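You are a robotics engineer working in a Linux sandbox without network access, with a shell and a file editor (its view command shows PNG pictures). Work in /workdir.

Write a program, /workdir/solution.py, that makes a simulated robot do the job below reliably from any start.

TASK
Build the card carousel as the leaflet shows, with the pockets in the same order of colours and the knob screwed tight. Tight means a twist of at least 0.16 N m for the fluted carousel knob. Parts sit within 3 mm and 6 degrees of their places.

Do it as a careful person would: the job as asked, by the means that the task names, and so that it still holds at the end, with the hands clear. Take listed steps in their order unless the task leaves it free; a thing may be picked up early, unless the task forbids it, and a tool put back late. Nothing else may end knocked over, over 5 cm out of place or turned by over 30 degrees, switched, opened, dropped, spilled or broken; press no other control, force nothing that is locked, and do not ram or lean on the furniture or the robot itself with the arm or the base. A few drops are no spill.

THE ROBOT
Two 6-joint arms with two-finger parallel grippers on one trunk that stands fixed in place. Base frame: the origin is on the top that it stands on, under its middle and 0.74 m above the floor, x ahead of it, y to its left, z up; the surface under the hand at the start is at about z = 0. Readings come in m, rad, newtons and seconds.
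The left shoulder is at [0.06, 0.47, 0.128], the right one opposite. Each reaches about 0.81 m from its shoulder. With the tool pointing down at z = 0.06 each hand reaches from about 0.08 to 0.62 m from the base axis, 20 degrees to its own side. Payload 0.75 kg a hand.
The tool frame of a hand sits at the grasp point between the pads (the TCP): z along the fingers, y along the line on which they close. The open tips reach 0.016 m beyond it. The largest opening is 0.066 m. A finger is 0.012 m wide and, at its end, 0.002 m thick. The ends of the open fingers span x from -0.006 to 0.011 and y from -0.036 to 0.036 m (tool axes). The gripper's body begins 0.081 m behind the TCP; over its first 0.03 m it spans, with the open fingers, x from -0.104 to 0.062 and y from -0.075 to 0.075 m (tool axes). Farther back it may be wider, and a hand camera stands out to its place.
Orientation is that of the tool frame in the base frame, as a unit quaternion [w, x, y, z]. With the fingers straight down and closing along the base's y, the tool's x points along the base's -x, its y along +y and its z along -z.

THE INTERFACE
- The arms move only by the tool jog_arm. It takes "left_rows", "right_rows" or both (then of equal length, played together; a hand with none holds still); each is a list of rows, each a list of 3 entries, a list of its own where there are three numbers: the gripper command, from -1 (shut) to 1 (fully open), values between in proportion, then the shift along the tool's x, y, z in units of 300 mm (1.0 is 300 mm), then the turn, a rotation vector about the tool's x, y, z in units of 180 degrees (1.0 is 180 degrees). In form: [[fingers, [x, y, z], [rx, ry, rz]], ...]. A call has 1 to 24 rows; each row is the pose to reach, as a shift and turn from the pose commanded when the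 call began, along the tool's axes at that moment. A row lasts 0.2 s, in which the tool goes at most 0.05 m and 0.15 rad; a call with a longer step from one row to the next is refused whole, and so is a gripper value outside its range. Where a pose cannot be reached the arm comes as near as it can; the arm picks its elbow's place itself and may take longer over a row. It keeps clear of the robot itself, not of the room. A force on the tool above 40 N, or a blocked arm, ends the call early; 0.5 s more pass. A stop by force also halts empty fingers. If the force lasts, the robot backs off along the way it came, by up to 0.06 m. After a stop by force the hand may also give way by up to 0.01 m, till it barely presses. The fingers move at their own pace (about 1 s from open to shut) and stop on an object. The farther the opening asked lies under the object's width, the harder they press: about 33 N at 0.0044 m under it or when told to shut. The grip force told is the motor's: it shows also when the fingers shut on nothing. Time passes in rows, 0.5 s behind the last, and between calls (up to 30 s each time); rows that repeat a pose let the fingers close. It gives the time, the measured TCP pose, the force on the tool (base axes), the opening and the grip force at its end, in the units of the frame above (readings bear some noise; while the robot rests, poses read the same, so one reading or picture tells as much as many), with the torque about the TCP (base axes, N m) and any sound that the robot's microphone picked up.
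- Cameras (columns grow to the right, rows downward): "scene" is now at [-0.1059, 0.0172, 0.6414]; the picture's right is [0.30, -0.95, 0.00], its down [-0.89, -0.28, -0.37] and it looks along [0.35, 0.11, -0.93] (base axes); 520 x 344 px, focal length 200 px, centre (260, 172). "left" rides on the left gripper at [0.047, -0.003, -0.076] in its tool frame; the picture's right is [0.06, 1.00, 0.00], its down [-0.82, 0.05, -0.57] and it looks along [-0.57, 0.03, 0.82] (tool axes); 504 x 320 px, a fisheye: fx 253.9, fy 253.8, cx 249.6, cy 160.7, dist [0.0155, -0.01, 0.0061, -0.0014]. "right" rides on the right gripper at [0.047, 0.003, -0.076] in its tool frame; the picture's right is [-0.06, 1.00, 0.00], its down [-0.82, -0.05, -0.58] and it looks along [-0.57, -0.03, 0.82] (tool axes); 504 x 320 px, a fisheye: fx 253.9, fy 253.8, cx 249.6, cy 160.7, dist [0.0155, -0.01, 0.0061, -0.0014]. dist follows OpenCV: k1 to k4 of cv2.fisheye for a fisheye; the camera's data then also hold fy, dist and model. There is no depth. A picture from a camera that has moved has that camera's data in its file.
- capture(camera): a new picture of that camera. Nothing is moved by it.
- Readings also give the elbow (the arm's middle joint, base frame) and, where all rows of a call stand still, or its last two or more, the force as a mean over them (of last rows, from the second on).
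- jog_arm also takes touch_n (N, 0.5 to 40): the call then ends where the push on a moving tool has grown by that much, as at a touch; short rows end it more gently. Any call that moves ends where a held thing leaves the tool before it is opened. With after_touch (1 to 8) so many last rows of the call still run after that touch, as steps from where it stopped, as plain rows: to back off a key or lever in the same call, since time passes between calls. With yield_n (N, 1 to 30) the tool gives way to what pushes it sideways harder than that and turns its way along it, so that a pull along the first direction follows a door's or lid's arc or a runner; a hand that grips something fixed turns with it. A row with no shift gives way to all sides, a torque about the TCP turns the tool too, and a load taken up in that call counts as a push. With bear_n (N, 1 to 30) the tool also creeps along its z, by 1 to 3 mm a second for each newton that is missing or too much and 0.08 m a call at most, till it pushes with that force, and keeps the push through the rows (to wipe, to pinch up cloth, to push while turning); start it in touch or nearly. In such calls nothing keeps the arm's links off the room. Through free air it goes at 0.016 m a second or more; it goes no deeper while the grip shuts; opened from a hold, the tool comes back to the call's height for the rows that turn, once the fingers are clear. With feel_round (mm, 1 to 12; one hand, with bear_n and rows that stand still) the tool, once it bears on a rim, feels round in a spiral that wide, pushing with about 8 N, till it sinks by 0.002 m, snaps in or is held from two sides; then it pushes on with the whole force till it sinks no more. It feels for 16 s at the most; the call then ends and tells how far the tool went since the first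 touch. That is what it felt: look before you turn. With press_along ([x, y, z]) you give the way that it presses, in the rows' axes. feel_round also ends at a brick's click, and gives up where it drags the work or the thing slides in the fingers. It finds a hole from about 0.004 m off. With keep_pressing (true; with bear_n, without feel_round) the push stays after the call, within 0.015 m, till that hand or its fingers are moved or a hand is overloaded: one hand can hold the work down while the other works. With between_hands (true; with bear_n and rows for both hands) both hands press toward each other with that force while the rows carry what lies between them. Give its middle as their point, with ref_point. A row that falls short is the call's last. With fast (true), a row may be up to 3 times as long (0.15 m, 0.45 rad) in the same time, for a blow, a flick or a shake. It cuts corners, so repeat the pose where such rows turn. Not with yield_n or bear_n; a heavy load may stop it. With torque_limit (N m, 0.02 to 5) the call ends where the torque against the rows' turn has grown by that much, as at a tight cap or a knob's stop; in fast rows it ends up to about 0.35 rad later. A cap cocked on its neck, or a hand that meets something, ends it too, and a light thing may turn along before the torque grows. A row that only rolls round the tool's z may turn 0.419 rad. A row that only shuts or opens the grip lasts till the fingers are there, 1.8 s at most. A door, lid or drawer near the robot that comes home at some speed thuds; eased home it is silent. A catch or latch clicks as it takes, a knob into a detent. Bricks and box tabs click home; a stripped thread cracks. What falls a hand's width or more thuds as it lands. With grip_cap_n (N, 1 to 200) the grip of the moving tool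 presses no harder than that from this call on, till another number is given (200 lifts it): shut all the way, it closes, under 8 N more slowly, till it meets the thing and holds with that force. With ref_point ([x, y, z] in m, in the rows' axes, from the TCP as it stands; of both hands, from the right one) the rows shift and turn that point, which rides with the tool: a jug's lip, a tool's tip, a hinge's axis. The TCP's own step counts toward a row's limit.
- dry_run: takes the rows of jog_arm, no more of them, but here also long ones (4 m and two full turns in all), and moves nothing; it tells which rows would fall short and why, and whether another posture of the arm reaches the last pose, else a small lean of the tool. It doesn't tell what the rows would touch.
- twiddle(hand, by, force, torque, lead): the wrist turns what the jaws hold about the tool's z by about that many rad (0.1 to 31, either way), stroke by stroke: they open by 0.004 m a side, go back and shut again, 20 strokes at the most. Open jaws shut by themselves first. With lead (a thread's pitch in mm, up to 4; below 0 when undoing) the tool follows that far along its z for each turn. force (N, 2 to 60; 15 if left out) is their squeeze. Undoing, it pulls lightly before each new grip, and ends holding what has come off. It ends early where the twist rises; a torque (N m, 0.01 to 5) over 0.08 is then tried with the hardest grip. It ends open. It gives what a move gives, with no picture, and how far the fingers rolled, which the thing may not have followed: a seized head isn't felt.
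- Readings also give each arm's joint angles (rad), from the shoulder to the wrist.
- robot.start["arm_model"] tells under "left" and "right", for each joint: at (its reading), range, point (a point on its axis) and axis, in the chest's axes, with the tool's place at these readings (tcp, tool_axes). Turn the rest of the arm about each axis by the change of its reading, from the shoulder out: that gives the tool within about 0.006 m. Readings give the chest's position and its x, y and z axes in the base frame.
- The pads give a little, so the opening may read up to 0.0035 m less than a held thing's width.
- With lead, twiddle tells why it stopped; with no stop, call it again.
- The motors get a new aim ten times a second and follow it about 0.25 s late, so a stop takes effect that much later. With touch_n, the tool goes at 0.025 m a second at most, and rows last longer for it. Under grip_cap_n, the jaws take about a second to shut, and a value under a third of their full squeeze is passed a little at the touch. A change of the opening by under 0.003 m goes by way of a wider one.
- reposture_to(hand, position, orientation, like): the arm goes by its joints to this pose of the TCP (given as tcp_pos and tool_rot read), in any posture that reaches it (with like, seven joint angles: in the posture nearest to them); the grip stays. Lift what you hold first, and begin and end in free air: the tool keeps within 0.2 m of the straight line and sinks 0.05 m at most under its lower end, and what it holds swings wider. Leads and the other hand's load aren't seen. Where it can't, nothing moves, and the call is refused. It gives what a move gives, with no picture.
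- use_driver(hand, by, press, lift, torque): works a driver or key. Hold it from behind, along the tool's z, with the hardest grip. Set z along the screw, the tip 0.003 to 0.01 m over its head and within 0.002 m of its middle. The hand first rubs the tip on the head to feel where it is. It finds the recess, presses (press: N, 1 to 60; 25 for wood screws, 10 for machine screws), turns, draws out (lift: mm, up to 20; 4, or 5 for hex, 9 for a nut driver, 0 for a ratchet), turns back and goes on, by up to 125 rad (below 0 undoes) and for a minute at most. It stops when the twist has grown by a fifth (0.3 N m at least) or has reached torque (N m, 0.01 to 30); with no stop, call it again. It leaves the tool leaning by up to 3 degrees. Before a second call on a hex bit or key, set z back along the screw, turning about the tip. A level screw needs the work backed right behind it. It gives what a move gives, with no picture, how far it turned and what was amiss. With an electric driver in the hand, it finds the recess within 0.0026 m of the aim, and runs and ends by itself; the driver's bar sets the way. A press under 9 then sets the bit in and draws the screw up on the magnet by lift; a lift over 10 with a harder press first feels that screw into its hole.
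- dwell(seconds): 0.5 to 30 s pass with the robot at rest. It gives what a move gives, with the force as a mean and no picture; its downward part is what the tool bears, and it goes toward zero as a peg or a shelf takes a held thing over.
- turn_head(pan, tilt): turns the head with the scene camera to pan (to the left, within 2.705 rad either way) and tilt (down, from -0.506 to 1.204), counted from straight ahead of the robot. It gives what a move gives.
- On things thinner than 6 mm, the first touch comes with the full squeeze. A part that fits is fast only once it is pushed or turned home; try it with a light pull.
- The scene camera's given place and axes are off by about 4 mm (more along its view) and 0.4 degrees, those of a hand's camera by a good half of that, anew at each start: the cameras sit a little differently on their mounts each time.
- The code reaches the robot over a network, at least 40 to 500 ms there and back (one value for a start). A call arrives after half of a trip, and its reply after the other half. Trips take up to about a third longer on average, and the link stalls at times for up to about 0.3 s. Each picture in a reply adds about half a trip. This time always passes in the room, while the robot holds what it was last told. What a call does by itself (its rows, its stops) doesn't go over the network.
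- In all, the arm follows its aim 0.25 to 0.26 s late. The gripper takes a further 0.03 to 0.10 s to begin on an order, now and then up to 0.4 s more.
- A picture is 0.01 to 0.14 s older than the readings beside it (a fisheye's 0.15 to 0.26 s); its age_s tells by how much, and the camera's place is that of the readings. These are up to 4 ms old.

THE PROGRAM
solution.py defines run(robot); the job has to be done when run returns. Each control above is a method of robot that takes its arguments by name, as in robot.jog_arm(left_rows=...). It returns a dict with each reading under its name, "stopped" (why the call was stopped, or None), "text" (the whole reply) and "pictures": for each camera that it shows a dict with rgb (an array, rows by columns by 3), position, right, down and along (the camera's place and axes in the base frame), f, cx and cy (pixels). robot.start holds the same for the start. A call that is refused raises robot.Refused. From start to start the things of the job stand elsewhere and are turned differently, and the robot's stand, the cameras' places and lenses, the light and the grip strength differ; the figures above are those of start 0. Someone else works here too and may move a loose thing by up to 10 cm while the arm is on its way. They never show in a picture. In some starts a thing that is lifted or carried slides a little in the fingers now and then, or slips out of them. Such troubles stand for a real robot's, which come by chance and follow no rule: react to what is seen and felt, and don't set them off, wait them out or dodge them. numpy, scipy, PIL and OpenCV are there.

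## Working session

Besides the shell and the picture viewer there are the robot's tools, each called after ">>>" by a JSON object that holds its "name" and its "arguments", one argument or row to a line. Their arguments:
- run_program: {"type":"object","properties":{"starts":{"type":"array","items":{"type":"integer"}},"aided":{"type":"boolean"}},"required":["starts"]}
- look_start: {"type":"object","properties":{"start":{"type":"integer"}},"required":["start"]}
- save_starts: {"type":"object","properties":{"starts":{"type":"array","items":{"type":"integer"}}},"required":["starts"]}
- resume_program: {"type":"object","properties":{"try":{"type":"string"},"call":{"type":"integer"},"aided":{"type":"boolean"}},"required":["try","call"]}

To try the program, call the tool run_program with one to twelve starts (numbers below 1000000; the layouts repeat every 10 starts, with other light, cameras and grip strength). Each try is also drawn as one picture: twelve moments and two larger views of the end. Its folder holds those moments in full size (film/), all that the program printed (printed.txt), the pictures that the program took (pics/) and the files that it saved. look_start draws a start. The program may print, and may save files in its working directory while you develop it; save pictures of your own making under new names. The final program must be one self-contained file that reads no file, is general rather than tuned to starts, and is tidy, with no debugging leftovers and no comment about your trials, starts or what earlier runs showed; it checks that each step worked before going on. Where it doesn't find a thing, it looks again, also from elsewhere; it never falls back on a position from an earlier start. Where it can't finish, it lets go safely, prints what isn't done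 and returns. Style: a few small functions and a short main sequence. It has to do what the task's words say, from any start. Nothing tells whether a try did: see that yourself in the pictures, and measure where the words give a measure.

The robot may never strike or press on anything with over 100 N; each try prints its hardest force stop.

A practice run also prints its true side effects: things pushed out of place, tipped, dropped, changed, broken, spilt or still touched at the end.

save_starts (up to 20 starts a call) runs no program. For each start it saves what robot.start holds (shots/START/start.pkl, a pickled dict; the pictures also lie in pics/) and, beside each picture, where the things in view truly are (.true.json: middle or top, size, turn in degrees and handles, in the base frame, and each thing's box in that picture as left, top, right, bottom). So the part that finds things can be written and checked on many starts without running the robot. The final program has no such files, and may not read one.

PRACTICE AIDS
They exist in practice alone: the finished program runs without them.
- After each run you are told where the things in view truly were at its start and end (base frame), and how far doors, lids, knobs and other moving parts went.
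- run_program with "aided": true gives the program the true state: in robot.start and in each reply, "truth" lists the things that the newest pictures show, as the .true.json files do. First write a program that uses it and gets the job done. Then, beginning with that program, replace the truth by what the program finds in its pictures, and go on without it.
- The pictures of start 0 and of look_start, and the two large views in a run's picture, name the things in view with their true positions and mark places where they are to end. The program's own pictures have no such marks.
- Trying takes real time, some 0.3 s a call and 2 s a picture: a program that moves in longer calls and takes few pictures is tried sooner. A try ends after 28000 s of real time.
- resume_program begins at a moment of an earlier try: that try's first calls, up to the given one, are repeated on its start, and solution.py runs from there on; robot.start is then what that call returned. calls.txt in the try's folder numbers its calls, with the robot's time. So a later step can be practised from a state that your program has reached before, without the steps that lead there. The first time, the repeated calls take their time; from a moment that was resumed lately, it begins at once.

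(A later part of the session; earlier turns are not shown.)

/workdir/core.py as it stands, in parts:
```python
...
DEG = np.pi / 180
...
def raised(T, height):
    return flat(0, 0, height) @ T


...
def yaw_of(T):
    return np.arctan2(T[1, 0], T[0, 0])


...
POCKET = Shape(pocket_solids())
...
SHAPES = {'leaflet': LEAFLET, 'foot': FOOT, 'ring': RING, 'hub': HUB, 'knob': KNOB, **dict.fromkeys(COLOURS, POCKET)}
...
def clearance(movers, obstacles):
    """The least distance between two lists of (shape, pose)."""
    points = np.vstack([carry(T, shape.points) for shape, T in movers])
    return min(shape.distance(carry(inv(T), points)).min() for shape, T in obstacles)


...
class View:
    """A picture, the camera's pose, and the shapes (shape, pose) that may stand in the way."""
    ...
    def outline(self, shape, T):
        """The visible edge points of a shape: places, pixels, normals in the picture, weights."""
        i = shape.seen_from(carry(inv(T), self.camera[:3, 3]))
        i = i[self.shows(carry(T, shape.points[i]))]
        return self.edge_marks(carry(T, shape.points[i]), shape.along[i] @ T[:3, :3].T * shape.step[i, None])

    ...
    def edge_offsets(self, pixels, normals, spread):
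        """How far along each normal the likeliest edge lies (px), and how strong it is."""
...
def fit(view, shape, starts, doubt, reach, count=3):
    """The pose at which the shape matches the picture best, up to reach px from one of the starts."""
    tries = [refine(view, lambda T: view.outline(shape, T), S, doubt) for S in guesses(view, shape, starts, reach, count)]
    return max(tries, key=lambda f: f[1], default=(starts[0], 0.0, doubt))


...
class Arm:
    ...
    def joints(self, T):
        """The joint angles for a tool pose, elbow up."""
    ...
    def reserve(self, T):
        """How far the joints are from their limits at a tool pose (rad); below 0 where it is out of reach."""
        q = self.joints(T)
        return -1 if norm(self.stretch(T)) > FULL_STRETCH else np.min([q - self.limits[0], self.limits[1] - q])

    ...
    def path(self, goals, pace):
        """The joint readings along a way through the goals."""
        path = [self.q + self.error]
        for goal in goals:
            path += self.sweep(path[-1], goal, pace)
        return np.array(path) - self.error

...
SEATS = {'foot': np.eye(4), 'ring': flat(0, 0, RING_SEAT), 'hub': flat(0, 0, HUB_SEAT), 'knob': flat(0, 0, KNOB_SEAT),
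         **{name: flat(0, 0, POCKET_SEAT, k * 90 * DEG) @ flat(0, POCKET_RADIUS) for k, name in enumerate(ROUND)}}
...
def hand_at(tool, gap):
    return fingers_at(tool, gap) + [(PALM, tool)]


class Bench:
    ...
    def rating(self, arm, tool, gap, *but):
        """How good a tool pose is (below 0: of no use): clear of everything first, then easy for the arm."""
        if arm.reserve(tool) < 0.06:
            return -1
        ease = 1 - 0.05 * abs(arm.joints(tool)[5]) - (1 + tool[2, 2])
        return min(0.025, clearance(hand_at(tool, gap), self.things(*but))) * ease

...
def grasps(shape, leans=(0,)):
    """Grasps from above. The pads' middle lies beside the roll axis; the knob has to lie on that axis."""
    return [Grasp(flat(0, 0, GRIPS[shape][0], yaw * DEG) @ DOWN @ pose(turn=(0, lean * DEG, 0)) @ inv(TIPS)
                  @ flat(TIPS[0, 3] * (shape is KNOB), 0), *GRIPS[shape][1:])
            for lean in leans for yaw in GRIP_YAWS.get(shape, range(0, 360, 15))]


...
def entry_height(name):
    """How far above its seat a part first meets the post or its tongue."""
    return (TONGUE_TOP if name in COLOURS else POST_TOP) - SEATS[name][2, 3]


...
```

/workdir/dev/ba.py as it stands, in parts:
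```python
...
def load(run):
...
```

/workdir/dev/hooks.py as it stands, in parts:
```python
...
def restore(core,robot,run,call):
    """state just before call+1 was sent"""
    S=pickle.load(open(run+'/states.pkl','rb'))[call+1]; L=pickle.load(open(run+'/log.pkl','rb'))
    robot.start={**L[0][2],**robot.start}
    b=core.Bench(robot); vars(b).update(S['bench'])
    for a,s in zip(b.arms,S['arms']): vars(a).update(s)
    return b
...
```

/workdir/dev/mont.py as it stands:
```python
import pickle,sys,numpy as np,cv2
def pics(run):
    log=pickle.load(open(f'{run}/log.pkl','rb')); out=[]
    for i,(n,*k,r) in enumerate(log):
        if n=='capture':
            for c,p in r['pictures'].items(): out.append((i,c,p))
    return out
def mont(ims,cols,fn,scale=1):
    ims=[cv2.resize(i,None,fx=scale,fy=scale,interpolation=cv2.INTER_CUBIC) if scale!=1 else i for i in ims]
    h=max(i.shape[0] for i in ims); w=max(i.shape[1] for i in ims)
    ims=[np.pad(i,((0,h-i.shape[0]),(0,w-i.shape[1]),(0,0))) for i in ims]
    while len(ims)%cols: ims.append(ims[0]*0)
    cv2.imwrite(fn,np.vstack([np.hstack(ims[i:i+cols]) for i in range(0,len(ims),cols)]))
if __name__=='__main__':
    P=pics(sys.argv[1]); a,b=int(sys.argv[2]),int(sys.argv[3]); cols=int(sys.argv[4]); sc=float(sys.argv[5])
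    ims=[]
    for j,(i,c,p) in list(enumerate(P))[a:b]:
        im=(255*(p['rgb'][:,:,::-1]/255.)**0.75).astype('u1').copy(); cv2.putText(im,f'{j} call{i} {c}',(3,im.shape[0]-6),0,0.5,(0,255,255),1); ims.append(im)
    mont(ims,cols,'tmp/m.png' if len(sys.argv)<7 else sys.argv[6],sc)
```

```bash
cd /workdir; cp -r src tmp/src_031; cat runs/031_start35/notes.txt | cut -c1-200 | grep -v "^  lag" | tail -70
```

```text
post 0.8 [80. 40. 30. 34.] [-0.   0.1 -0. ] 0.1
left 0.96 [  0.   -0.2   2.1 -12.6  -6.9  -0. ]
carousel 6 0.97
== hub 53
post 0.68 [68. 32. 51. 64.] [-0.1 -1.9 -0.2] 2.3
post 0.72 [71. 71. 55. 72.] [-0.1 -0.1 -0.1] 0.3
gap 0.0232 [-0.7  0.1 -0.4  1.1  0.3 -2.9]
  hold 0.83 [ 0.1  0.2  0.3  0.  -0.1  0.3]
  hold 0.82 [ 0.2 -0.2  3.4 -0.2 -0.3  8.3]
  hold 0.82 [ 0.2 -0.1  3.8 -0.2 -0.1  8.1]
  hold 0.81 [ 0.1 -0.1  4.  -0.3 -0.   8.3]
lined up [-0.1 -0.3  3.7] [ 0.2 -0.1 -0.2]
  hold 0.79 [ 0.1 -0.2  4.  -0.3 -0.1  8.3]
stage [-0.5 -0.8 -4.9]
post 0.73 [73. 48. 43. 47.] [-0.  -0.1 -0.1] 0.2
left 0.82 [   0.3   -0.4    1.8   -2.3   -2.1 -248.8]
carousel 6 0.92
== green 99
gap 0.0333 [0.2 0.4 0.5 0.5 0.9 0.3]
  hold 0.75 [-0.   0.  -0.5 -0.1 -0.7 -0. ]
  hold 0.79 [-0.8 -0.   3.4 -0.2  0.3  0. ]
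  hold 0.78 [-0.4 -0.1  3.7 -0.3  0.1  0.1]
  hold 0.77 [-0.5 -0.   3.6 -0.3  0.   0.1]
lined up [-0.3  0.8  7. ] [ 0.  -0.2 -0. ]
  hold 0.77 [-0.4 -0.   3.7 -0.3  0.   0.1]
lined up [-0.2  0.1  7.4] [-0.1 -0.2 -0.2]
  hold 0.8 [-0.8 -0.1  3.5 -0.3  0.   0. ]
stage [ 0.6 -0.5 -6.1]
left 0.86 [  0.5  -0.2  -0.3 -11.8 -20.3   7.3]
carousel 6 0.89
== blue 147
gap 0.0333 [-0.2  0.8  0.1  6.4  3.4  1.9]
  hold 0.77 [ 1.8  0.1  0.6 -0.3 -0.2  0.1]
  hold 0.74 [ 1.8  0.1  7.1 -0.4  0.5  0. ]
  hold 0.75 [ 1.6  0.1  6.9 -0.4  0.8  0.1]
  hold 0.74 [ 1.6  0.1  6.9 -0.4  0.9  0.1]
lined up [-0.   0.6  7. ] [-0.1  0.1 -0. ]
  hold 0.78 [ 1.6  0.1  6.9 -0.3  0.9  0.1]
stage [ 0.3  0.4 -7.4]
left 0.85 [  0.5   0.   -0.3  -5.1 -18.5  -3.6]
carousel 6 0.87
== yellow 189
gap 0.0333 [ 0.1  0.4  0.2 -1.6  1.3 -1.5]
carousel 6 0.86
TROUBLE 211 no grasp suits the yellow
carousel 6 0.87
== yellow 212
gap 0.0333 [ 0.2 -0.8 -0.4 -6.7  2.9 -2.9]
carousel 6 0.87
TROUBLE 237 no grasp suits the yellow
carousel 6 0.87
== yellow 238
gap 0.0333 [ 0.4  0.1 -0.5 -4.7 -0.5  2.1]
carousel 6 0.87
TROUBLE 261 no grasp suits the yellow
carousel 6 0.87
== yellow 262
gap 0.0333 [ 0.2 -0.3 -0.2  1.3  0.1  5.3]
TROUBLE 277 the left arm fell short: stopped in row 5 (left hand): the held thing left the tool; the commanded pose is now the measured one
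carousel 6 0.87
== yellow 281
gap 0.0333 [ 0.5  0.4 -0.   6.3  1.   5.7]
carousel 6 0.87
TROUBLE 308 no grasp suits the yellow
carousel 6 0.87
== yellow 309
gap 0.0333 [ 0.3 -0.6 -0.4 -1.5  0.1 -3.3]
carousel 6 0.86
TROUBLE 334 no grasp suits the yellow
done False
```

View /workdir/runs/031_start35/film.png

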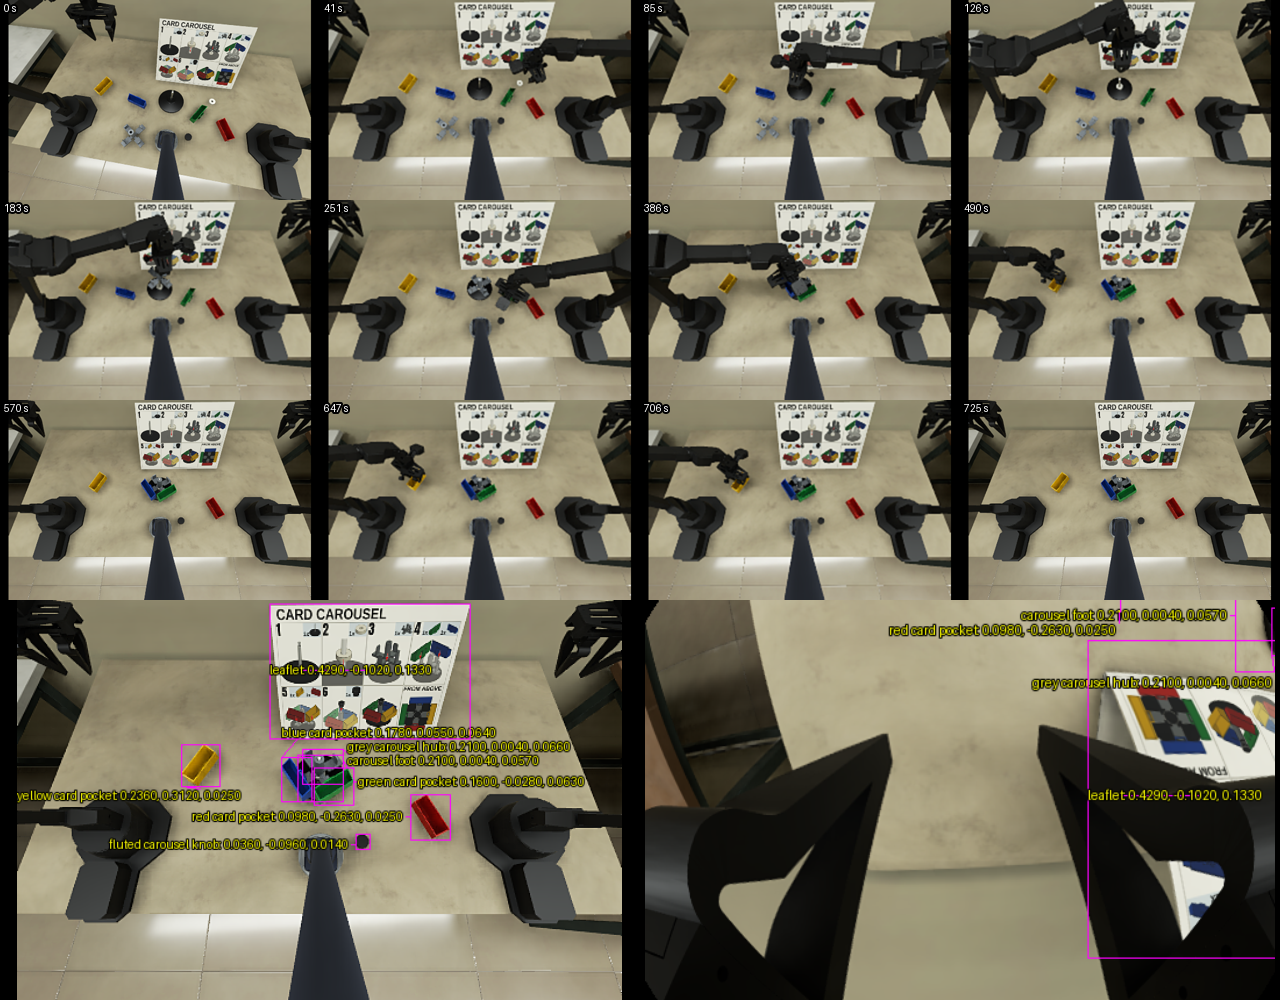

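```bash
cd /workdir; cat tmp/t_plan.py | head -40; cat > tmp/t35.py <<'E'
import sys; sys.path[:0]=['dev','.']
import core,hooks,pickle,numpy as np
from core import *
np.set_printoptions(precision=3,suppress=True,linewidth=200)
L=pickle.load(open('runs/031_start35/log.pkl','rb'))
class R:
    start=L[0][2]; Refused=KeyError
    def dry_run(s,**k): return {'text':''}
b=hooks.restore(core,R(),'runs/031_start35',189)
print(b.places['leaflet'], b.places['foot'][:3,3], yaw_of(b.places['foot'])/DEG)
for name in ('yellow','red'):
  for arm in b.arms:
    for G in grasps(POCKET):
        tool=b.places['foot']@SEATS[name]@G.pose
        for h in (0,entry_height(name)+.004):
            T=raised(tool,h)
            print(name,arm.side,h,round(arm.reserve(T),3),arm.joints(T),[(n,round(clearance(hand_at(T,.046),[(SHAPES[n],P)])*1000)) for n,P in b.places.items() if n=='leaflet'], round(b.rating(arm,T,.046,name,'foot','hub','ring'),4), 'pick',round(b.rating(arm,b.places[name]@G.pose,G.opening,name),4))
E
python tmp/t35.py; grep -n "dry_run" runs/031_start35/calls.txt | sed -n 1,100p | tail -30 | cut -c1-150
```

```text
import sys,pickle,json,time; sys.path[:0]=['.','dev']
import core
from core import *
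np.set_printoptions(precision=0,suppress=True,linewidth=200)
class R:
    Refused=KeyError
    def dry_run(s,**k): return {'text':''}
def layout(i):
    r=R(); r.start=pickle.load(open(f'shots/{i}/start.pkl','rb')); b=Bench(r); tr={}
    for a in b.arms: a.aim=a.tool
    for j in range(i,40,10):
        for t in json.load(open(f'shots/{j}/pics/000_scene.true.json'))['things']:
            for n in SHAPES:
                if n in t['name']: tr[n]=t
    for n,t in tr.items(): b.places[n]=flat(*t['centre'][:2],0,(t['yaw']+(180 if n in COLOURS else 0))*DEG)
    v=View(r.start['pictures']['scene']); b.places['leaflet']=find_leaflet(v)
    return b
def shift(b,name,xy=None):
    xy=free_spot(b,b.nearest_arm(name),name) if xy is None else xy
    print('   shift',name,xy*1000); b.places[name]=flat(*xy,0,yaw_of(b.places[name]))
core.shift=shift
if __name__=='__main__':
  for i in range(10):
    b=layout(i); t0=time.time(); any(set_foot(b) for _ in range(4)); line=[]
    for n in STEPS:
        turn_seats(b,n); seats=[SEATS[n]@flat(0,0,0,y) for y in np.arange(0,359*DEG,SHAPES[n].symmetry or 15*DEG)]; arm,G=plan(b,n,seats)
        line.append(f"{n[:3]}:{arm.side[0]} {b.rating(arm,b.places[n]@G.pose,G.opening,n)*1000:.0f}/{max(seat_rating(b,arm,n,s,inv(G.pose)) for s in seats)*1000:.0f}")
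        del b.places[n]; b.built.append(n)
    print(i,*line,'%.1fs'%(time.time()-t0))
[[ 0.012  1.     0.     0.439]
 [-1.     0.012 -0.    -0.104]
 [-0.    -0.     1.     0.   ]
 [ 0.     0.     0.     1.   ]] [0.209 0.003 0.   ] -147.42300026304855
yellow left 0 0.715 [-1.142  0.506  1.393  0.     1.243 -0.14 ] [('leaflet', 67)] 0.0241 pick -1
yellow left 0.035699999999999996 0.75 [-1.142  0.471  1.327  0.     1.343 -0.14 ] [('leaflet', 83)] 0.0248 pick -1
yellow left 0 0.055 [-1.144  0.483  1.432  0.     1.227  3.   ] [('leaflet', 67)] -1 pick 0.0249
yellow left 0.035699999999999996 0.055 [-1.144  0.447  1.368  0.     1.327  3.   ] [('leaflet', 83)] -1 pick 0.0249
yellow right 0 0.496 [1.191 0.726 1.005 0.    1.41  2.193] [('leaflet', 67)] 0.0216 pick -1
yellow right 0.035699999999999996 0.514 [1.191 0.708 0.918 0.    1.515 2.193] [('leaflet', 83)] 0.0223 pick -1
yellow right 0 0.476 [ 1.202  0.745  0.97   0.     1.426 -0.938] [('leaflet', 67)] 0.0211 pick -1
yellow right 0.035699999999999996 0.492 [ 1.202  0.729  0.879  0.     1.533 -0.938] [('leaflet', 83)] 0.0238 pick -1
red left 0 0.456 [-1.242  0.765  0.933 -0.     1.443  1.331] [('leaflet', 93)] 0.0207 pick -1
red left 0.035699999999999996 0.47 [-1.242  0.752  0.839 -0.     1.551  1.331] [('leaflet', 109)] 0.0233 pick -1
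red left 0 0.464 [-1.229  0.757  0.948  0.     1.436 -1.797] [('leaflet', 62)] 0.0221 pick -1
red left 0.035699999999999996 0.479 [-1.229  0.743  0.855  0.     1.544 -1.797] [('leaflet', 78)] 0.0228 pick -1
red right 0 0.516 [ 1.172  0.425  1.528  0.     1.188 -2.538] [('leaflet', 93)] 0.0193 pick 0.0238
red right 0.035699999999999996 0.516 [ 1.172  0.385  1.466  0.     1.29  -2.538] [('leaflet', 109)] 0.0218 pick 0.0238
red right 0 0.778 [ 1.163  0.444  1.498 -0.     1.2    0.595] [('leaflet', 62)] 0.0235 pick 0.0223
red right 0.035699999999999996 0.817 [ 1.163  0.405  1.435 -0.     1.302  0.595] [('leaflet', 78)] 0.0243 pick 0.0223
53:53 114.1 s dry_run
99:99 227.7 s dry_run
147:147 334.6 s dry_run
189:189 420.5 s dry_run
190:190 420.9 s dry_run
209:209 463.8 s dry_run
210:210 464.2 s dry_run
212:212 468.9 s dry_run
213:213 469.4 s dry_run
214:214 469.9 s dry_run
235:235 515.7 s dry_run
236:236 516.2 s dry_run
238:238 523.0 s dry_run
239:239 523.4 s dry_run
240:240 523.9 s dry_run
259:259 569.3 s dry_run
260:260 569.8 s dry_run
262:262 577.3 s dry_run
263:263 577.7 s dry_run
264:264 578.2 s dry_run
281:281 619.5 s dry_run
282:282 619.9 s dry_run
283:283 620.4 s dry_run
306:306 669.6 s dry_run
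307:307 670.1 s dry_run
309:309 675.6 s dry_run
310:310 676.1 s dry_run
311:311 676.6 s dry_run
332:332 723.3 s dry_run
333:333 723.8 s dry_run
```

```bash
cd /workdir
python - <<'E'
import glob,re,collections,numpy as np
S=collections.defaultdict(list)
for d in sorted(glob.glob('runs/031*')):
    step='';
    for l in open(d+'/notes.txt'):
        w=l.split()
        if l.startswith('=='): step=w[1]; step='pocket' if step in('red','green','blue','yellow') else step
        if w and w[0] in('left','hold','post'): S[w[0],step].append(float(w[1]))
        if w and w[0]=='carousel': S['carousel'+w[1],step].append(float(w[2]))
        if w and w[0]=='stage': S['stage',step].append(1)
        if w and w[0]=='stroke': S['stroke',d[-2:]].append(float(w[1]))
for k,v in sorted(S.items()): print(k,len(v),np.round(np.percentile(v,[0,10,50]),2) if k[0]!='stroke' else v)
E
grep -h "stroke" runs/031*/notes.txt | grep -E "0\.(2|3|4)[0-9]?\]" | cut -c1-140; grep -H "not where it was" runs/02[4-9]*/notes.txt runs/031*/notes.txt | cut -c6-100; cat dev/drops.py | head -30
```

```text
('carousel6', 'hub') 10 [0.86 0.87 0.92]
('carousel6', 'pocket') 53 [0.8  0.82 0.87]
('carousel6', 'ring') 10 [0.93 0.94 0.96]
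('hold', 'hub') 52 [0.72 0.73 0.76]
('hold', 'knob') 53 [0.37 0.43 0.54]
('hold', 'pocket') 204 [0.47 0.61 0.74]
('hold', 'ring') 52 [0.68 0.81 0.91]
('left', 'hub') 10 [0.66 0.68 0.74]
('left', 'pocket') 38 [0.45 0.75 0.85]
('left', 'ring') 10 [0.95 0.95 0.96]
('post', '') 46 [0.65 0.7  0.78]
('post', 'hub') 30 [0.59 0.67 0.78]
('post', 'ring') 30 [0.66 0.69 0.76]
('stage', 'hub') 10 [1. 1. 1.]
('stage', 'knob') 9 [1. 1. 1.]
('stage', 'pocket') 38 [1. 1. 1.]
('stage', 'ring') 10 [1. 1. 1.]
('stroke', '30') 7 [6.4, 5.4, 4.3, 3.2, 2.2, 1.1, 0.1]
('stroke', '31') 7 [6.5, 5.4, 4.3, 3.3, 2.2, 1.2, 0.3]
('stroke', '32') 7 [6.5, 5.4, 4.3, 3.2, 2.2, 1.1, 0.2]
('stroke', '33') 7 [6.4, 5.4, 4.3, 3.2, 2.2, 1.1, 0.3]
('stroke', '34') 7 [6.4, 5.4, 4.3, 3.3, 2.2, 1.2, 0.4]
('stroke', '36') 7 [6.4, 5.4, 4.3, 3.2, 2.2, 1.1, 0.1]
('stroke', '37') 7 [6.4, 5.4, 4.3, 3.2, 2.2, 1.1, 0.3]
('stroke', '38') 7 [6.4, 5.4, 4.3, 3.3, 2.2, 1.2, 0.4]
('stroke', '39') 8 [6.4, 5.4, 4.3, 3.2, 2.1, 1.1, 0.0, 0.0]
stroke 0.1 [0.08, 0.09, 0.09, 0.08, 0.13, 0.23, 0.19, 0.28, 0.3, 0.31, 0.31, 0.4] 0.0305
stroke 0.3 [0.1, 0.07, 0.08, 0.09, 0.05, 0.09, 0.1, 0.26, 0.35, 0.33, 0.34, 0.38] 0.0306
stroke 0.2 [0.05, 0.08, 0.08, 0.18, 0.21, 0.24, 0.28, 0.33, 0.31, 0.33, 0.35, 0.35] 0.0304
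stroke 0.3 [0.05, 0.09, 0.06, 0.09, 0.07, 0.1, 0.09, 0.28, 0.3, 0.31, 0.36, 0.34] 0.0306
stroke 0.4 [0.08, 0.08, 0.07, 0.1, 0.18, 0.24, 0.25, 0.21, 0.29, 0.28, 0.32, 0.39] 0.0304
stroke 0.1 [0.09, 0.24, 0.32, 0.31, 0.3, 0.34, 0.32, 0.34, 0.28, 0.33, 0.33, 0.44] 0.0305
stroke 0.3 [0.05, 0.07, 0.02, 0.03, 0.07, 0.28, 0.25, 0.26, 0.34, 0.29, 0.32, 0.47] 0.0308
stroke 0.4 [0.03, 0.1, 0.13, 0.25, 0.26, 0.3, 0.33, 0.3, 0.33, 0.35, 0.32, 0.41] 0.0307
stroke 0 [0, 0.24, 0.26, 0.25, 0.27, 0.34, 0.36] 0.0306
024_start13/notes.txt:TROUBLE 13 the foot is not where it was
026_start16/notes.txt:TROUBLE 383 the foot is not where it was
026_start23/notes.txt:TROUBLE 36 the ring is not where it was
026_start24/notes.txt:TROUBLE 17 the yellow is not where it was
026_start25/notes.txt:TROUBLE 55 the hub is not where it was
026_start26/notes.txt:TROUBLE 140 the green is not where it was
026_start27/notes.txt:TROUBLE 90 the hub is not where it was
026_start29/notes.txt:TROUBLE 262 the red is not where it was
027_start25/notes.txt:TROUBLE 13 the foot is not where it was
029_start43/notes.txt:TROUBLE 13 the foot is not where it was
031_start31/notes.txt:TROUBLE 229 the yellow is not where it was
031_start32/notes.txt:TROUBLE 38 the foot is not where it was
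031_start33/notes.txt:TROUBLE 269 the red is not where it was
031_start39/notes.txt:TROUBLE 15 the hub is not where it was
import pickle,glob,sys
for d in sorted(sum((glob.glob('runs/'+p+'*') for p in sys.argv[1:]),[])):
    try: L=pickle.load(open(d+'/log.pkl','rb'))
    except Exception: continue
    for i,(n,k,r) in enumerate(L):
        if n=='jog_arm' and 'left the tool' in (r.get('stopped') or ''):
            s='left' if 'left_rows' in k else 'right'
            prev=[x[2] for x in L[:i] if x[0]=='jog_arm']
            g=[j for j in range(i) if L[j][0]=='jog_arm' and 'grip_cap_n' in L[j][1]][-1:]; g=g[0] if g else i
            print(d[5:],i,r['stopped'][:70],'at',r[s+'_tcp_pos'],'grip at',L[g][2][s+'_tcp_pos'],'dt',round(r['t']-L[g][2]['t'],1),'gap',L[g][2][s+'_finger_gap'])
```

```bash
cd /workdir; python dev/drops.py 031; cat dev/show.py; python - <<'E'
import pickle,glob
for d in sorted(glob.glob('runs/031*')):
    F=pickle.load(open(d+'/fits.pkl','rb'))
    best={}
    for f in F:
        k=(f['call'],f['shape']); best[k]=max(best.get(k,0),f['share'])
    print(d,[(c,s,round(v,2)) for (c,s),v in best.items() if v<0.56])
E
```

```text
031_start35 275 stopped in row 5 (left hand): the held thing left the tool; the comman at [0.2461, 0.3231, 0.0566] grip at [0.2441, 0.3226, 0.0265] dt 2.7 gap 0.0333
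031_start38 185 stopped in row 9 (right hand): the held thing left the tool; the comma at [-0.006, -0.2385, 0.1949] grip at [-0.0047, -0.2391, 0.026] dt 4.6 gap 0.0333
"""show.py RUN a b cols scale [crop x0,y0,x1,y1] : pictures a..b (index among pictures) with fit overlays"""
import sys,pickle,numpy as np,cv2; sys.path.insert(0,'/workdir/dev')
from mont import mont,pics
run=sys.argv[1]; P=pics(run); F=pickle.load(open(run+'/fits.pkl','rb'))
sel=[max(j for j,p in enumerate(P) if p[0]<=int(x)) for x in sys.argv[2][1:].split(',')] if sys.argv[2][0]=='c' else [int(x) for x in sys.argv[2].split(',')] if ',' in sys.argv[2] else range(*map(int,sys.argv[2].split(':')))
cols=int(sys.argv[3]); s=float(sys.argv[4]); crop=[int(x) for x in sys.argv[5].split(',')] if len(sys.argv)>5 else None
ims=[]
for j in sel:
    if j>=len(P): break
    i,c,p=P[j]; im=cv2.resize((255*(p['rgb'][:,:,::-1]/255.)**.75).astype('u1'),None,fx=s,fy=s,interpolation=cv2.INTER_CUBIC); txt=f'{j} c{i}'
    FF=[f for f in F if f['call']==i]
    for k,f in enumerate([max((f for f in FF if f['shape']==n),key=lambda f:f['share']) for n in dict.fromkeys(f['shape'] for f in FF)]):
        if len(sys.argv)<=6:
            for q in f['pixels']: cv2.circle(im,tuple(((q+.5)*s-.5).round().astype(int).tolist()),0,[(0,255,0),(255,0,255),(0,255,255)][k%3],-1)
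        txt+=f" {f['shape'][:4]} {f['share']:.2f}"
    if crop and c!='scene': im=np.ascontiguousarray(im[int(crop[1]*s):int(crop[3]*s),int(crop[0]*s):int(crop[2]*s)])
    elif crop: im=cv2.resize(im,(int((crop[2]-crop[0])*s),int((crop[3]-crop[1])*s)))
    cv2.putText(im,txt,(3,im.shape[0]-6),0,0.45,(0,255,255),1); ims.append(im)
mont(ims,cols,'/workdir/tmp/m.png'); print(len(P),'pictures')
runs/031_start30 [(364, 'KNOB', np.float64(0.54)), (370, 'KNOB', np.float64(0.54)), (372, 'KNOB', np.float64(0.51)), (412, 'STAND', np.float64(0.54))]
runs/031_start31 [(228, 'POCKET', np.float64(0.24)), (351, 'KNOB', np.float64(0.55))]
runs/031_start32 [(37, 'RIM', np.float64(0.07)), (278, 'POCKET', np.float64(0.47)), (280, 'POCKET', np.float64(0.53)), (290, 'POCKET', np.float64(0.5)), (299, 'POCKET', np.float64(0.51)), (301, 'POCKET', np.float64(0.52)), (444, 'KNOB', np.float64(0.45)), (446, 'KNOB', np.float64(0.41)), (448, 'KNOB', np.float64(0.38)), (450, 'KNOB', np.float64(0.4)), (469, 'STAND', np.float64(0.55)), (499, 'STAND', np.float64(0.54)), (523, 'STAND', np.float64(0.54)), (534, 'STAND', np.float64(0.48))]
runs/031_start33 [(268, 'POCKET', np.float64(0.3)), (335, 'KNOB', np.float64(0.48)), (344, 'KNOB', np.float64(0.5))]
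runs/031_start34 [(330, 'KNOB', np.float64(0.55)), (332, 'KNOB', np.float64(0.53)), (334, 'KNOB', np.float64(0.47)), (338, 'KNOB', np.float64(0.49))]
runs/031_start35 []
runs/031_start36 [(316, 'KNOB', np.float64(0.53)), (318, 'KNOB', np.float64(0.54)), (323, 'KNOB', np.float64(0.51)), (331, 'KNOB', np.float64(0.49)), (374, 'STAND', np.float64(0.5))]
runs/031_start37 [(314, 'KNOB', np.float64(0.55)), (316, 'KNOB', np.float64(0.54)), (323, 'KNOB', np.float64(0.43)), (329, 'KNOB', np.float64(0.48)), (337, 'KNOB', np.float64(0.47)), (341, 'KNOB', np.float64(0.54)), (345, 'KNOB', np.float64(0.53))]
runs/031_start38 []
runs/031_start39 [(14, 'HUB', np.float64(0.08)), (169, 'STAND', np.float64(0.5)), (169, 'POCKET', np.float64(0.45)), (192, 'STAND', np.float64(0.48)), (194, 'STAND', np.float64(0.46)), (197, 'STAND', np.float64(0.51)), (199, 'STAND', np.float64(0.44)), (204, 'STAND', np.float64(0.49)), (264, 'STAND', np.float64(0.53)), (266, 'STAND', np.float64(0.54)), (300, 'KNOB', np.float64(0.37)), (302, 'KNOB', np.float64(0.46)), (311, 'KNOB', np.float64(0.44)), (314, 'KNOB', np.float64(0.47)), (319, 'KNOB', np.float64(0.43)), (323, 'KNOB', np.float64(0.46)), (331, 'STAND', np.float64(0.53)), (341, 'STAND', np.float64(0.5)), (355, 'STAND', np.float64(0.55)), (357, 'STAND', np.float64(0.52)), (369, 'STAND', np.float64(0.55)), (371, 'STAND', np.float64(0.56)), (387, 'STAND', np.float64(0.41)), (397, 'STAND', np.float64(0.52)), (399, 'STAND', np.float64(0.52)), (401, 'STAND', np.float64(0.5)), (416, 'STAND', np.float64(0.55)), (446, 'STAND', np.float64(0.54)), (448, 'STAND', np.float64(0.49))]
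```

```bash
cd /workdir; python dev/show.py runs/031_start39 c169,199,300,387 2 1.3; cp tmp/m.png tmp/m1.png; python dev/show.py runs/031_start32 c278,299,448,534 2 1.3
```

```text
100 pictures
115 pictures
```

View /workdir/tmp/m1.png

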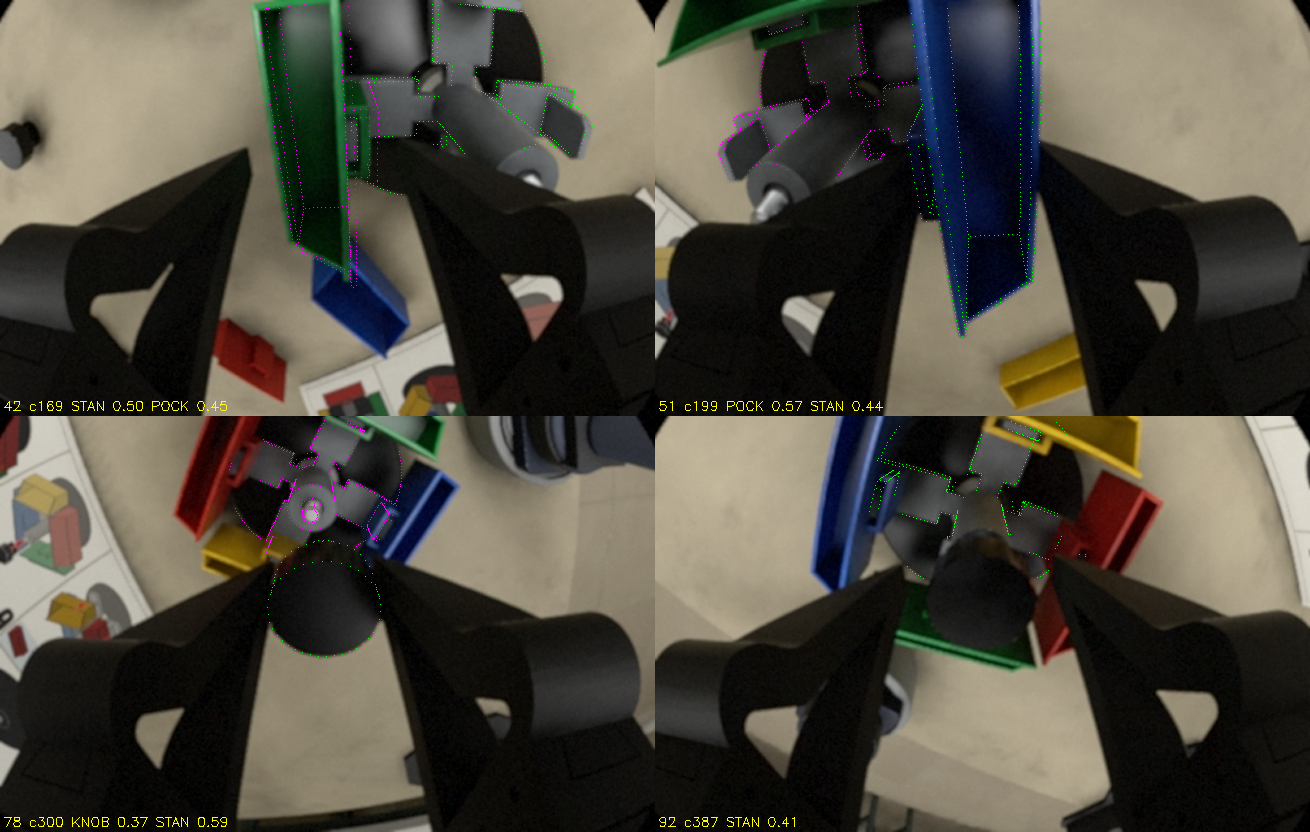

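View /workdir/tmp/m.png

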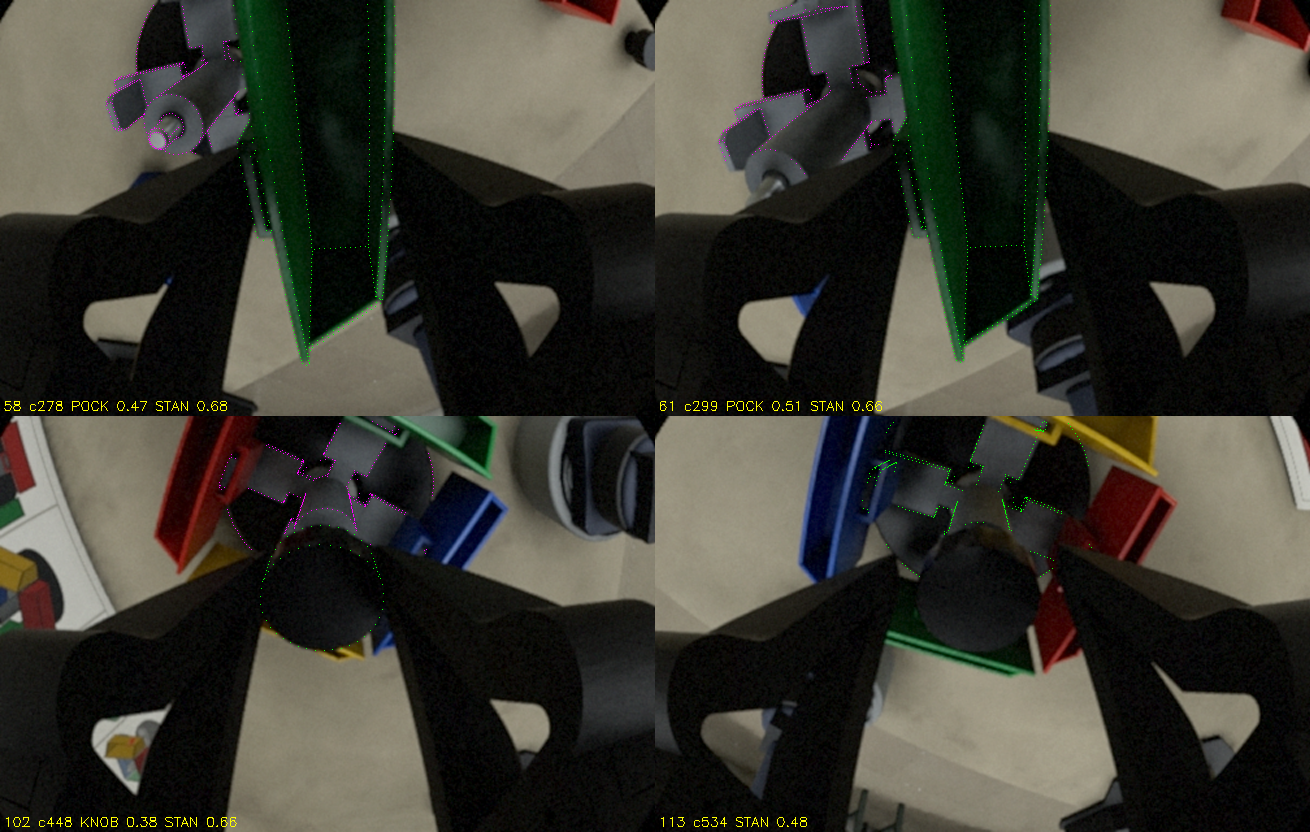

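```bash
cd /workdir
cat > tmp/t_bright.py <<'E'
import pickle,numpy as np,cv2
for i in list(range(0,61)):
    s=pickle.load(open(f'shots/{i}/start.pkl','rb')); out=[]
    for c in ('left','right','scene'):
        im=s['pictures'][c]['rgb'].astype(np.float32); g=im.mean(-1)
        hp=im-cv2.GaussianBlur(im,(0,0),1.5); h=np.linalg.norm(hp,axis=-1)
        sm=cv2.GaussianBlur(g,(0,0),2); dark=(sm>6)&(sm<40); br=sm>90
        out.append('%s p90 %3.0f dark %4.1f n %.1f/%.1f'%(c[0],np.percentile(g,90),np.median(g[dark]),np.median(h[dark]),np.median(h[br]) if br.any() else 0))
    if i%2==0 or i==39: print(i,*out,sep=' | ')
E
python tmp/t_bright.py
```

```text
0 | l p90 140 dark 10.0 n 2.3/2.0 | r p90 153 dark 10.7 n 2.7/2.5 | s p90 160 dark 16.0 n 3.4/2.7
2 | l p90 137 dark  9.0 n 1.5/1.3 | r p90 133 dark 11.3 n 3.5/3.0 | s p90 136 dark 21.7 n 2.2/2.0
4 | l p90 189 dark 10.7 n 1.4/1.7 | r p90 161 dark  9.3 n 2.2/2.3 | s p90 143 dark 16.3 n 4.0/3.2
6 | l p90 121 dark  9.0 n 1.9/1.6 | r p90 144 dark  9.7 n 1.4/1.3 | s p90 133 dark 15.3 n 2.4/1.8
8 | l p90 181 dark 10.7 n 2.8/2.8 | r p90 186 dark 10.0 n 1.6/1.6 | s p90 158 dark 14.0 n 3.8/2.6
10 | l p90 172 dark 11.3 n 2.8/3.1 | r p90 163 dark  9.3 n 1.7/1.7 | s p90 151 dark 18.7 n 1.8/1.8
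12 | l p90 110 dark 10.0 n 2.5/1.9 | r p90 162 dark  9.3 n 2.6/2.7 | s p90 131 dark 17.0 n 2.5/2.0
14 | l p90 176 dark 11.0 n 2.2/2.4 | r p90 175 dark  9.7 n 1.6/1.7 | s p90 164 dark 17.0 n 2.3/1.9
16 | l p90 122 dark  9.8 n 1.4/1.2 | r p90 124 dark 10.3 n 1.4/1.1 | s p90 192 dark 19.7 n 2.8/2.3
18 | l p90 130 dark 14.3 n 3.7/2.5 | r p90 157 dark 10.7 n 3.9/3.2 | s p90 147 dark 13.0 n 3.1/2.0
20 | l p90 154 dark 11.3 n 1.6/1.7 | r p90 139 dark 10.7 n 3.2/2.9 | s p90 179 dark 18.0 n 3.7/3.1
22 | l p90 127 dark  9.3 n 2.0/1.9 | r p90 157 dark  9.3 n 1.7/1.4 | s p90 136 dark 16.0 n 3.2/2.7
24 | l p90 170 dark 10.7 n 1.6/1.7 | r p90 163 dark 10.0 n 3.1/3.2 | s p90 130 dark 16.0 n 2.9/2.3
26 | l p90 172 dark 11.0 n 1.8/2.0 | r p90 157 dark 11.7 n 2.9/2.8 | s p90 180 dark 18.0 n 4.0/3.0
28 | l p90 142 dark 17.7 n 1.8/1.0 | r p90 133 dark 17.0 n 3.1/2.0 | s p90 137 dark 18.3 n 3.3/2.4
30 | l p90 118 dark 11.0 n 3.7/3.2 | r p90 188 dark 10.3 n 2.6/3.0 | s p90 170 dark 17.3 n 2.6/2.3
32 | l p90 139 dark 10.7 n 1.5/1.3 | r p90 139 dark 12.3 n 3.4/2.4 | s p90 140 dark 16.3 n 2.4/2.0
34 | l p90 169 dark 11.3 n 1.7/1.8 | r p90 168 dark 11.3 n 2.8/3.0 | s p90 188 dark 20.0 n 3.1/2.3
36 | l p90 145 dark 10.0 n 2.9/3.1 | r p90 132 dark 10.0 n 1.5/1.1 | s p90 190 dark 22.5 n 2.8/2.7
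38 | l p90 153 dark  9.3 n 2.7/2.2 | r p90 189 dark  9.7 n 2.2/2.2 | s p90 130 dark 15.3 n 5.1/3.4
39 | l p90 173 dark 11.0 n 1.6/1.8 | r p90 151 dark  9.7 n 1.6/1.6 | s p90 157 dark 19.3 n 2.0/1.6
40 | l p90 138 dark 11.3 n 2.1/2.2 | r p90 229 dark 14.0 n 1.1/1.9 | s p90 182 dark 20.3 n 2.2/1.5
42 | l p90 229 dark 16.3 n 1.3/1.5 | r p90 207 dark 13.0 n 2.5/3.1 | s p90 173 dark 20.3 n 2.1/1.6
44 | l p90 133 dark 10.0 n 3.3/3.1 | r p90 152 dark 10.3 n 2.1/1.6 | s p90 145 dark 15.0 n 2.0/1.8Traceback (most recent call last):
  File "/workdir/tmp/t_bright.py", line 3, in <module>
    s=pickle.load(open(f'shots/{i}/start.pkl','rb')); out=[]
                  ~~~~^^^^^^^^^^^^^^^^^^^^^^^^^^^^^
FileNotFoundError: [Errno 2] No such file or directory: 'shots/46/start.pkl'
```

```bash
cd /workdir; cat > tmp/t_dark.py <<'E'
import sys,pickle,random,collections; sys.path[:0]=['.','dev']
import core
from core import *
random.seed(1)
runs=['runs/031_start%d'%i for i in (30,32,36,39,37)]
def mk(pic,f,gamma,normal):
    p=dict(pic); im=pic['rgb'].astype(np.float32)
    ref=np.percentile(im.mean(-1),90) if normal else 160
    p['rgb']=160*(im/ref)**gamma
    v=View(p,f['camera']); v.screens=[(getattr(core,n),P) for n,P in f['screens'] if n!='ALL']; return v
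def shares(v,shape,T):
    points,pixels,normals,weight=v.outline(shape,T)
    if weight.sum()<5: return np.zeros(3)
    o,s=v.edge_offsets(pixels,normals,1.2)
    return np.array([np.average((abs(o)<.9)*(s/k).clip(max=1)**2,weights=weight) for k in (10,7,5)])
P=collections.defaultdict(list);N=collections.defaultdict(list)
for d in runs:
    L=pickle.load(open(d+'/log.pkl','rb')); F=pickle.load(open(d+'/fits.pkl','rb')); best={}
    for f in F:
        k=(f['call'],f['shape'])
        if k not in best or f['share']>best[k]['share']: best[k]=f
    pic=lambda c:[p for n,p in L[c][2]['pictures'].items() if n!='scene'][0]
    calls=sorted({c for c,_ in best})
    for (c,n),f in best.items():
        if f['share']<.33: continue
        shape=getattr(core,n); neg=random.random()<.25; other=pic(random.choice([x for x in calls if abs(x-c)>60 and ((x,n) not in best)] or calls))
        for g in ((1,0),(.7,1),(.5,1)):
            P[n,g].append(shares(mk(pic(c),f,*g),shape,f['T']))
            if neg:
                v=mk(other,f,*g); T=fit(v,shape,[f['T']],f['doubt'],20,3)[0]; N[n,g].append(shares(v,shape,T))
np.set_printoptions(precision=2,suppress=True,linewidth=200)
for k in sorted(P): print(k,len(P[k]),'pos min',np.min(P[k],0),'p10',np.percentile(P[k],10,axis=0),'| neg',len(N[k]),'max',np.max(N[k],0),'med',np.median(N[k],0))
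E
time python tmp/t_dark.py
```

```text
('HUB', (0.5, 1)) 48 pos min [0.59 0.61 0.63] p10 [0.68 0.72 0.75] | neg 8 max [0.52 0.6  0.65] med [0.24 0.31 0.39]
('HUB', (0.7, 1)) 48 pos min [0.64 0.66 0.68] p10 [0.72 0.74 0.77] | neg 8 max [0.33 0.47 0.59] med [0.23 0.3  0.39]
('HUB', (1, 0)) 48 pos min [0.68 0.7  0.72] p10 [0.72 0.75 0.78] | neg 8 max [0.21 0.25 0.35] med [0.15 0.23 0.29]
('KNOB', (0.5, 1)) 46 pos min [0.61 0.62 0.62] p10 [0.66 0.69 0.7 ] | neg 12 max [0.7  0.72 0.72] med [0.35 0.39 0.45]
('KNOB', (0.7, 1)) 46 pos min [0.54 0.6  0.64] p10 [0.57 0.63 0.68] | neg 12 max [0.69 0.72 0.74] med [0.33 0.4  0.48]
('KNOB', (1, 0)) 46 pos min [0.37 0.42 0.47] p10 [0.42 0.48 0.53] | neg 12 max [0.5  0.58 0.63] med [0.29 0.34 0.41]
('POCKET', (0.5, 1)) 191 pos min [0.49 0.54 0.59] p10 [0.77 0.79 0.8 ] | neg 48 max [0.5  0.58 0.63] med [0.19 0.27 0.34]
('POCKET', (0.7, 1)) 191 pos min [0.46 0.5  0.56] p10 [0.75 0.78 0.81] | neg 48 max [0.37 0.49 0.59] med [0.18 0.26 0.36]
('POCKET', (1, 0)) 191 pos min [0.45 0.48 0.5 ] p10 [0.62 0.69 0.73] | neg 48 max [0.23 0.32 0.43] med [0.15 0.19 0.26]
('RIM', (0.5, 1)) 108 pos min [0.98 0.98 0.98] p10 [1. 1. 1.] | neg 28 max [0.71 0.76 0.8 ] med [0.28 0.33 0.41]
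('RIM', (0.7, 1)) 108 pos min [0.98 0.98 0.98] p10 [1. 1. 1.] | neg 28 max [0.64 0.71 0.73] med [0.24 0.3  0.4 ]
('RIM', (1, 0)) 108 pos min [0.97 0.97 0.97] p10 [1. 1. 1.] | neg 28 max [0.49 0.5  0.55] med [0.17 0.21 0.29]
('RING', (0.5, 1)) 47 pos min [0.54 0.54 0.54] p10 [0.72 0.76 0.77] | neg 11 max [0.67 0.74 0.77] med [0.47 0.59 0.66]
('RING', (0.7, 1)) 47 pos min [0.73 0.76 0.77] p10 [0.81 0.84 0.86] | neg 11 max [0.43 0.55 0.67] med [0.3  0.43 0.5 ]
('RING', (1, 0)) 47 pos min [0.67 0.72 0.74] p10 [0.83 0.85 0.87] | neg 11 max [0.4  0.44 0.47] med [0.18 0.22 0.32]
('STAND', (0.5, 1)) 194 pos min [0.37 0.4  0.42] p10 [0.51 0.53 0.55] | neg 47 max [0.42 0.52 0.59] med [0.14 0.19 0.26]
('STAND', (0.7, 1)) 194 pos min [0.39 0.41 0.44] p10 [0.55 0.57 0.59] | neg 47 max [0.35 0.48 0.58] med [0.15 0.21 0.28]
('STAND', (1, 0)) 194 pos min [0.41 0.44 0.46] p10 [0.54 0.57 0.61] | neg 47 max [0.26 0.35 0.45] med [0.13 0.18 0.25]
real	2m1.818s
user	2m2.083s
sys	0m0.444s
```

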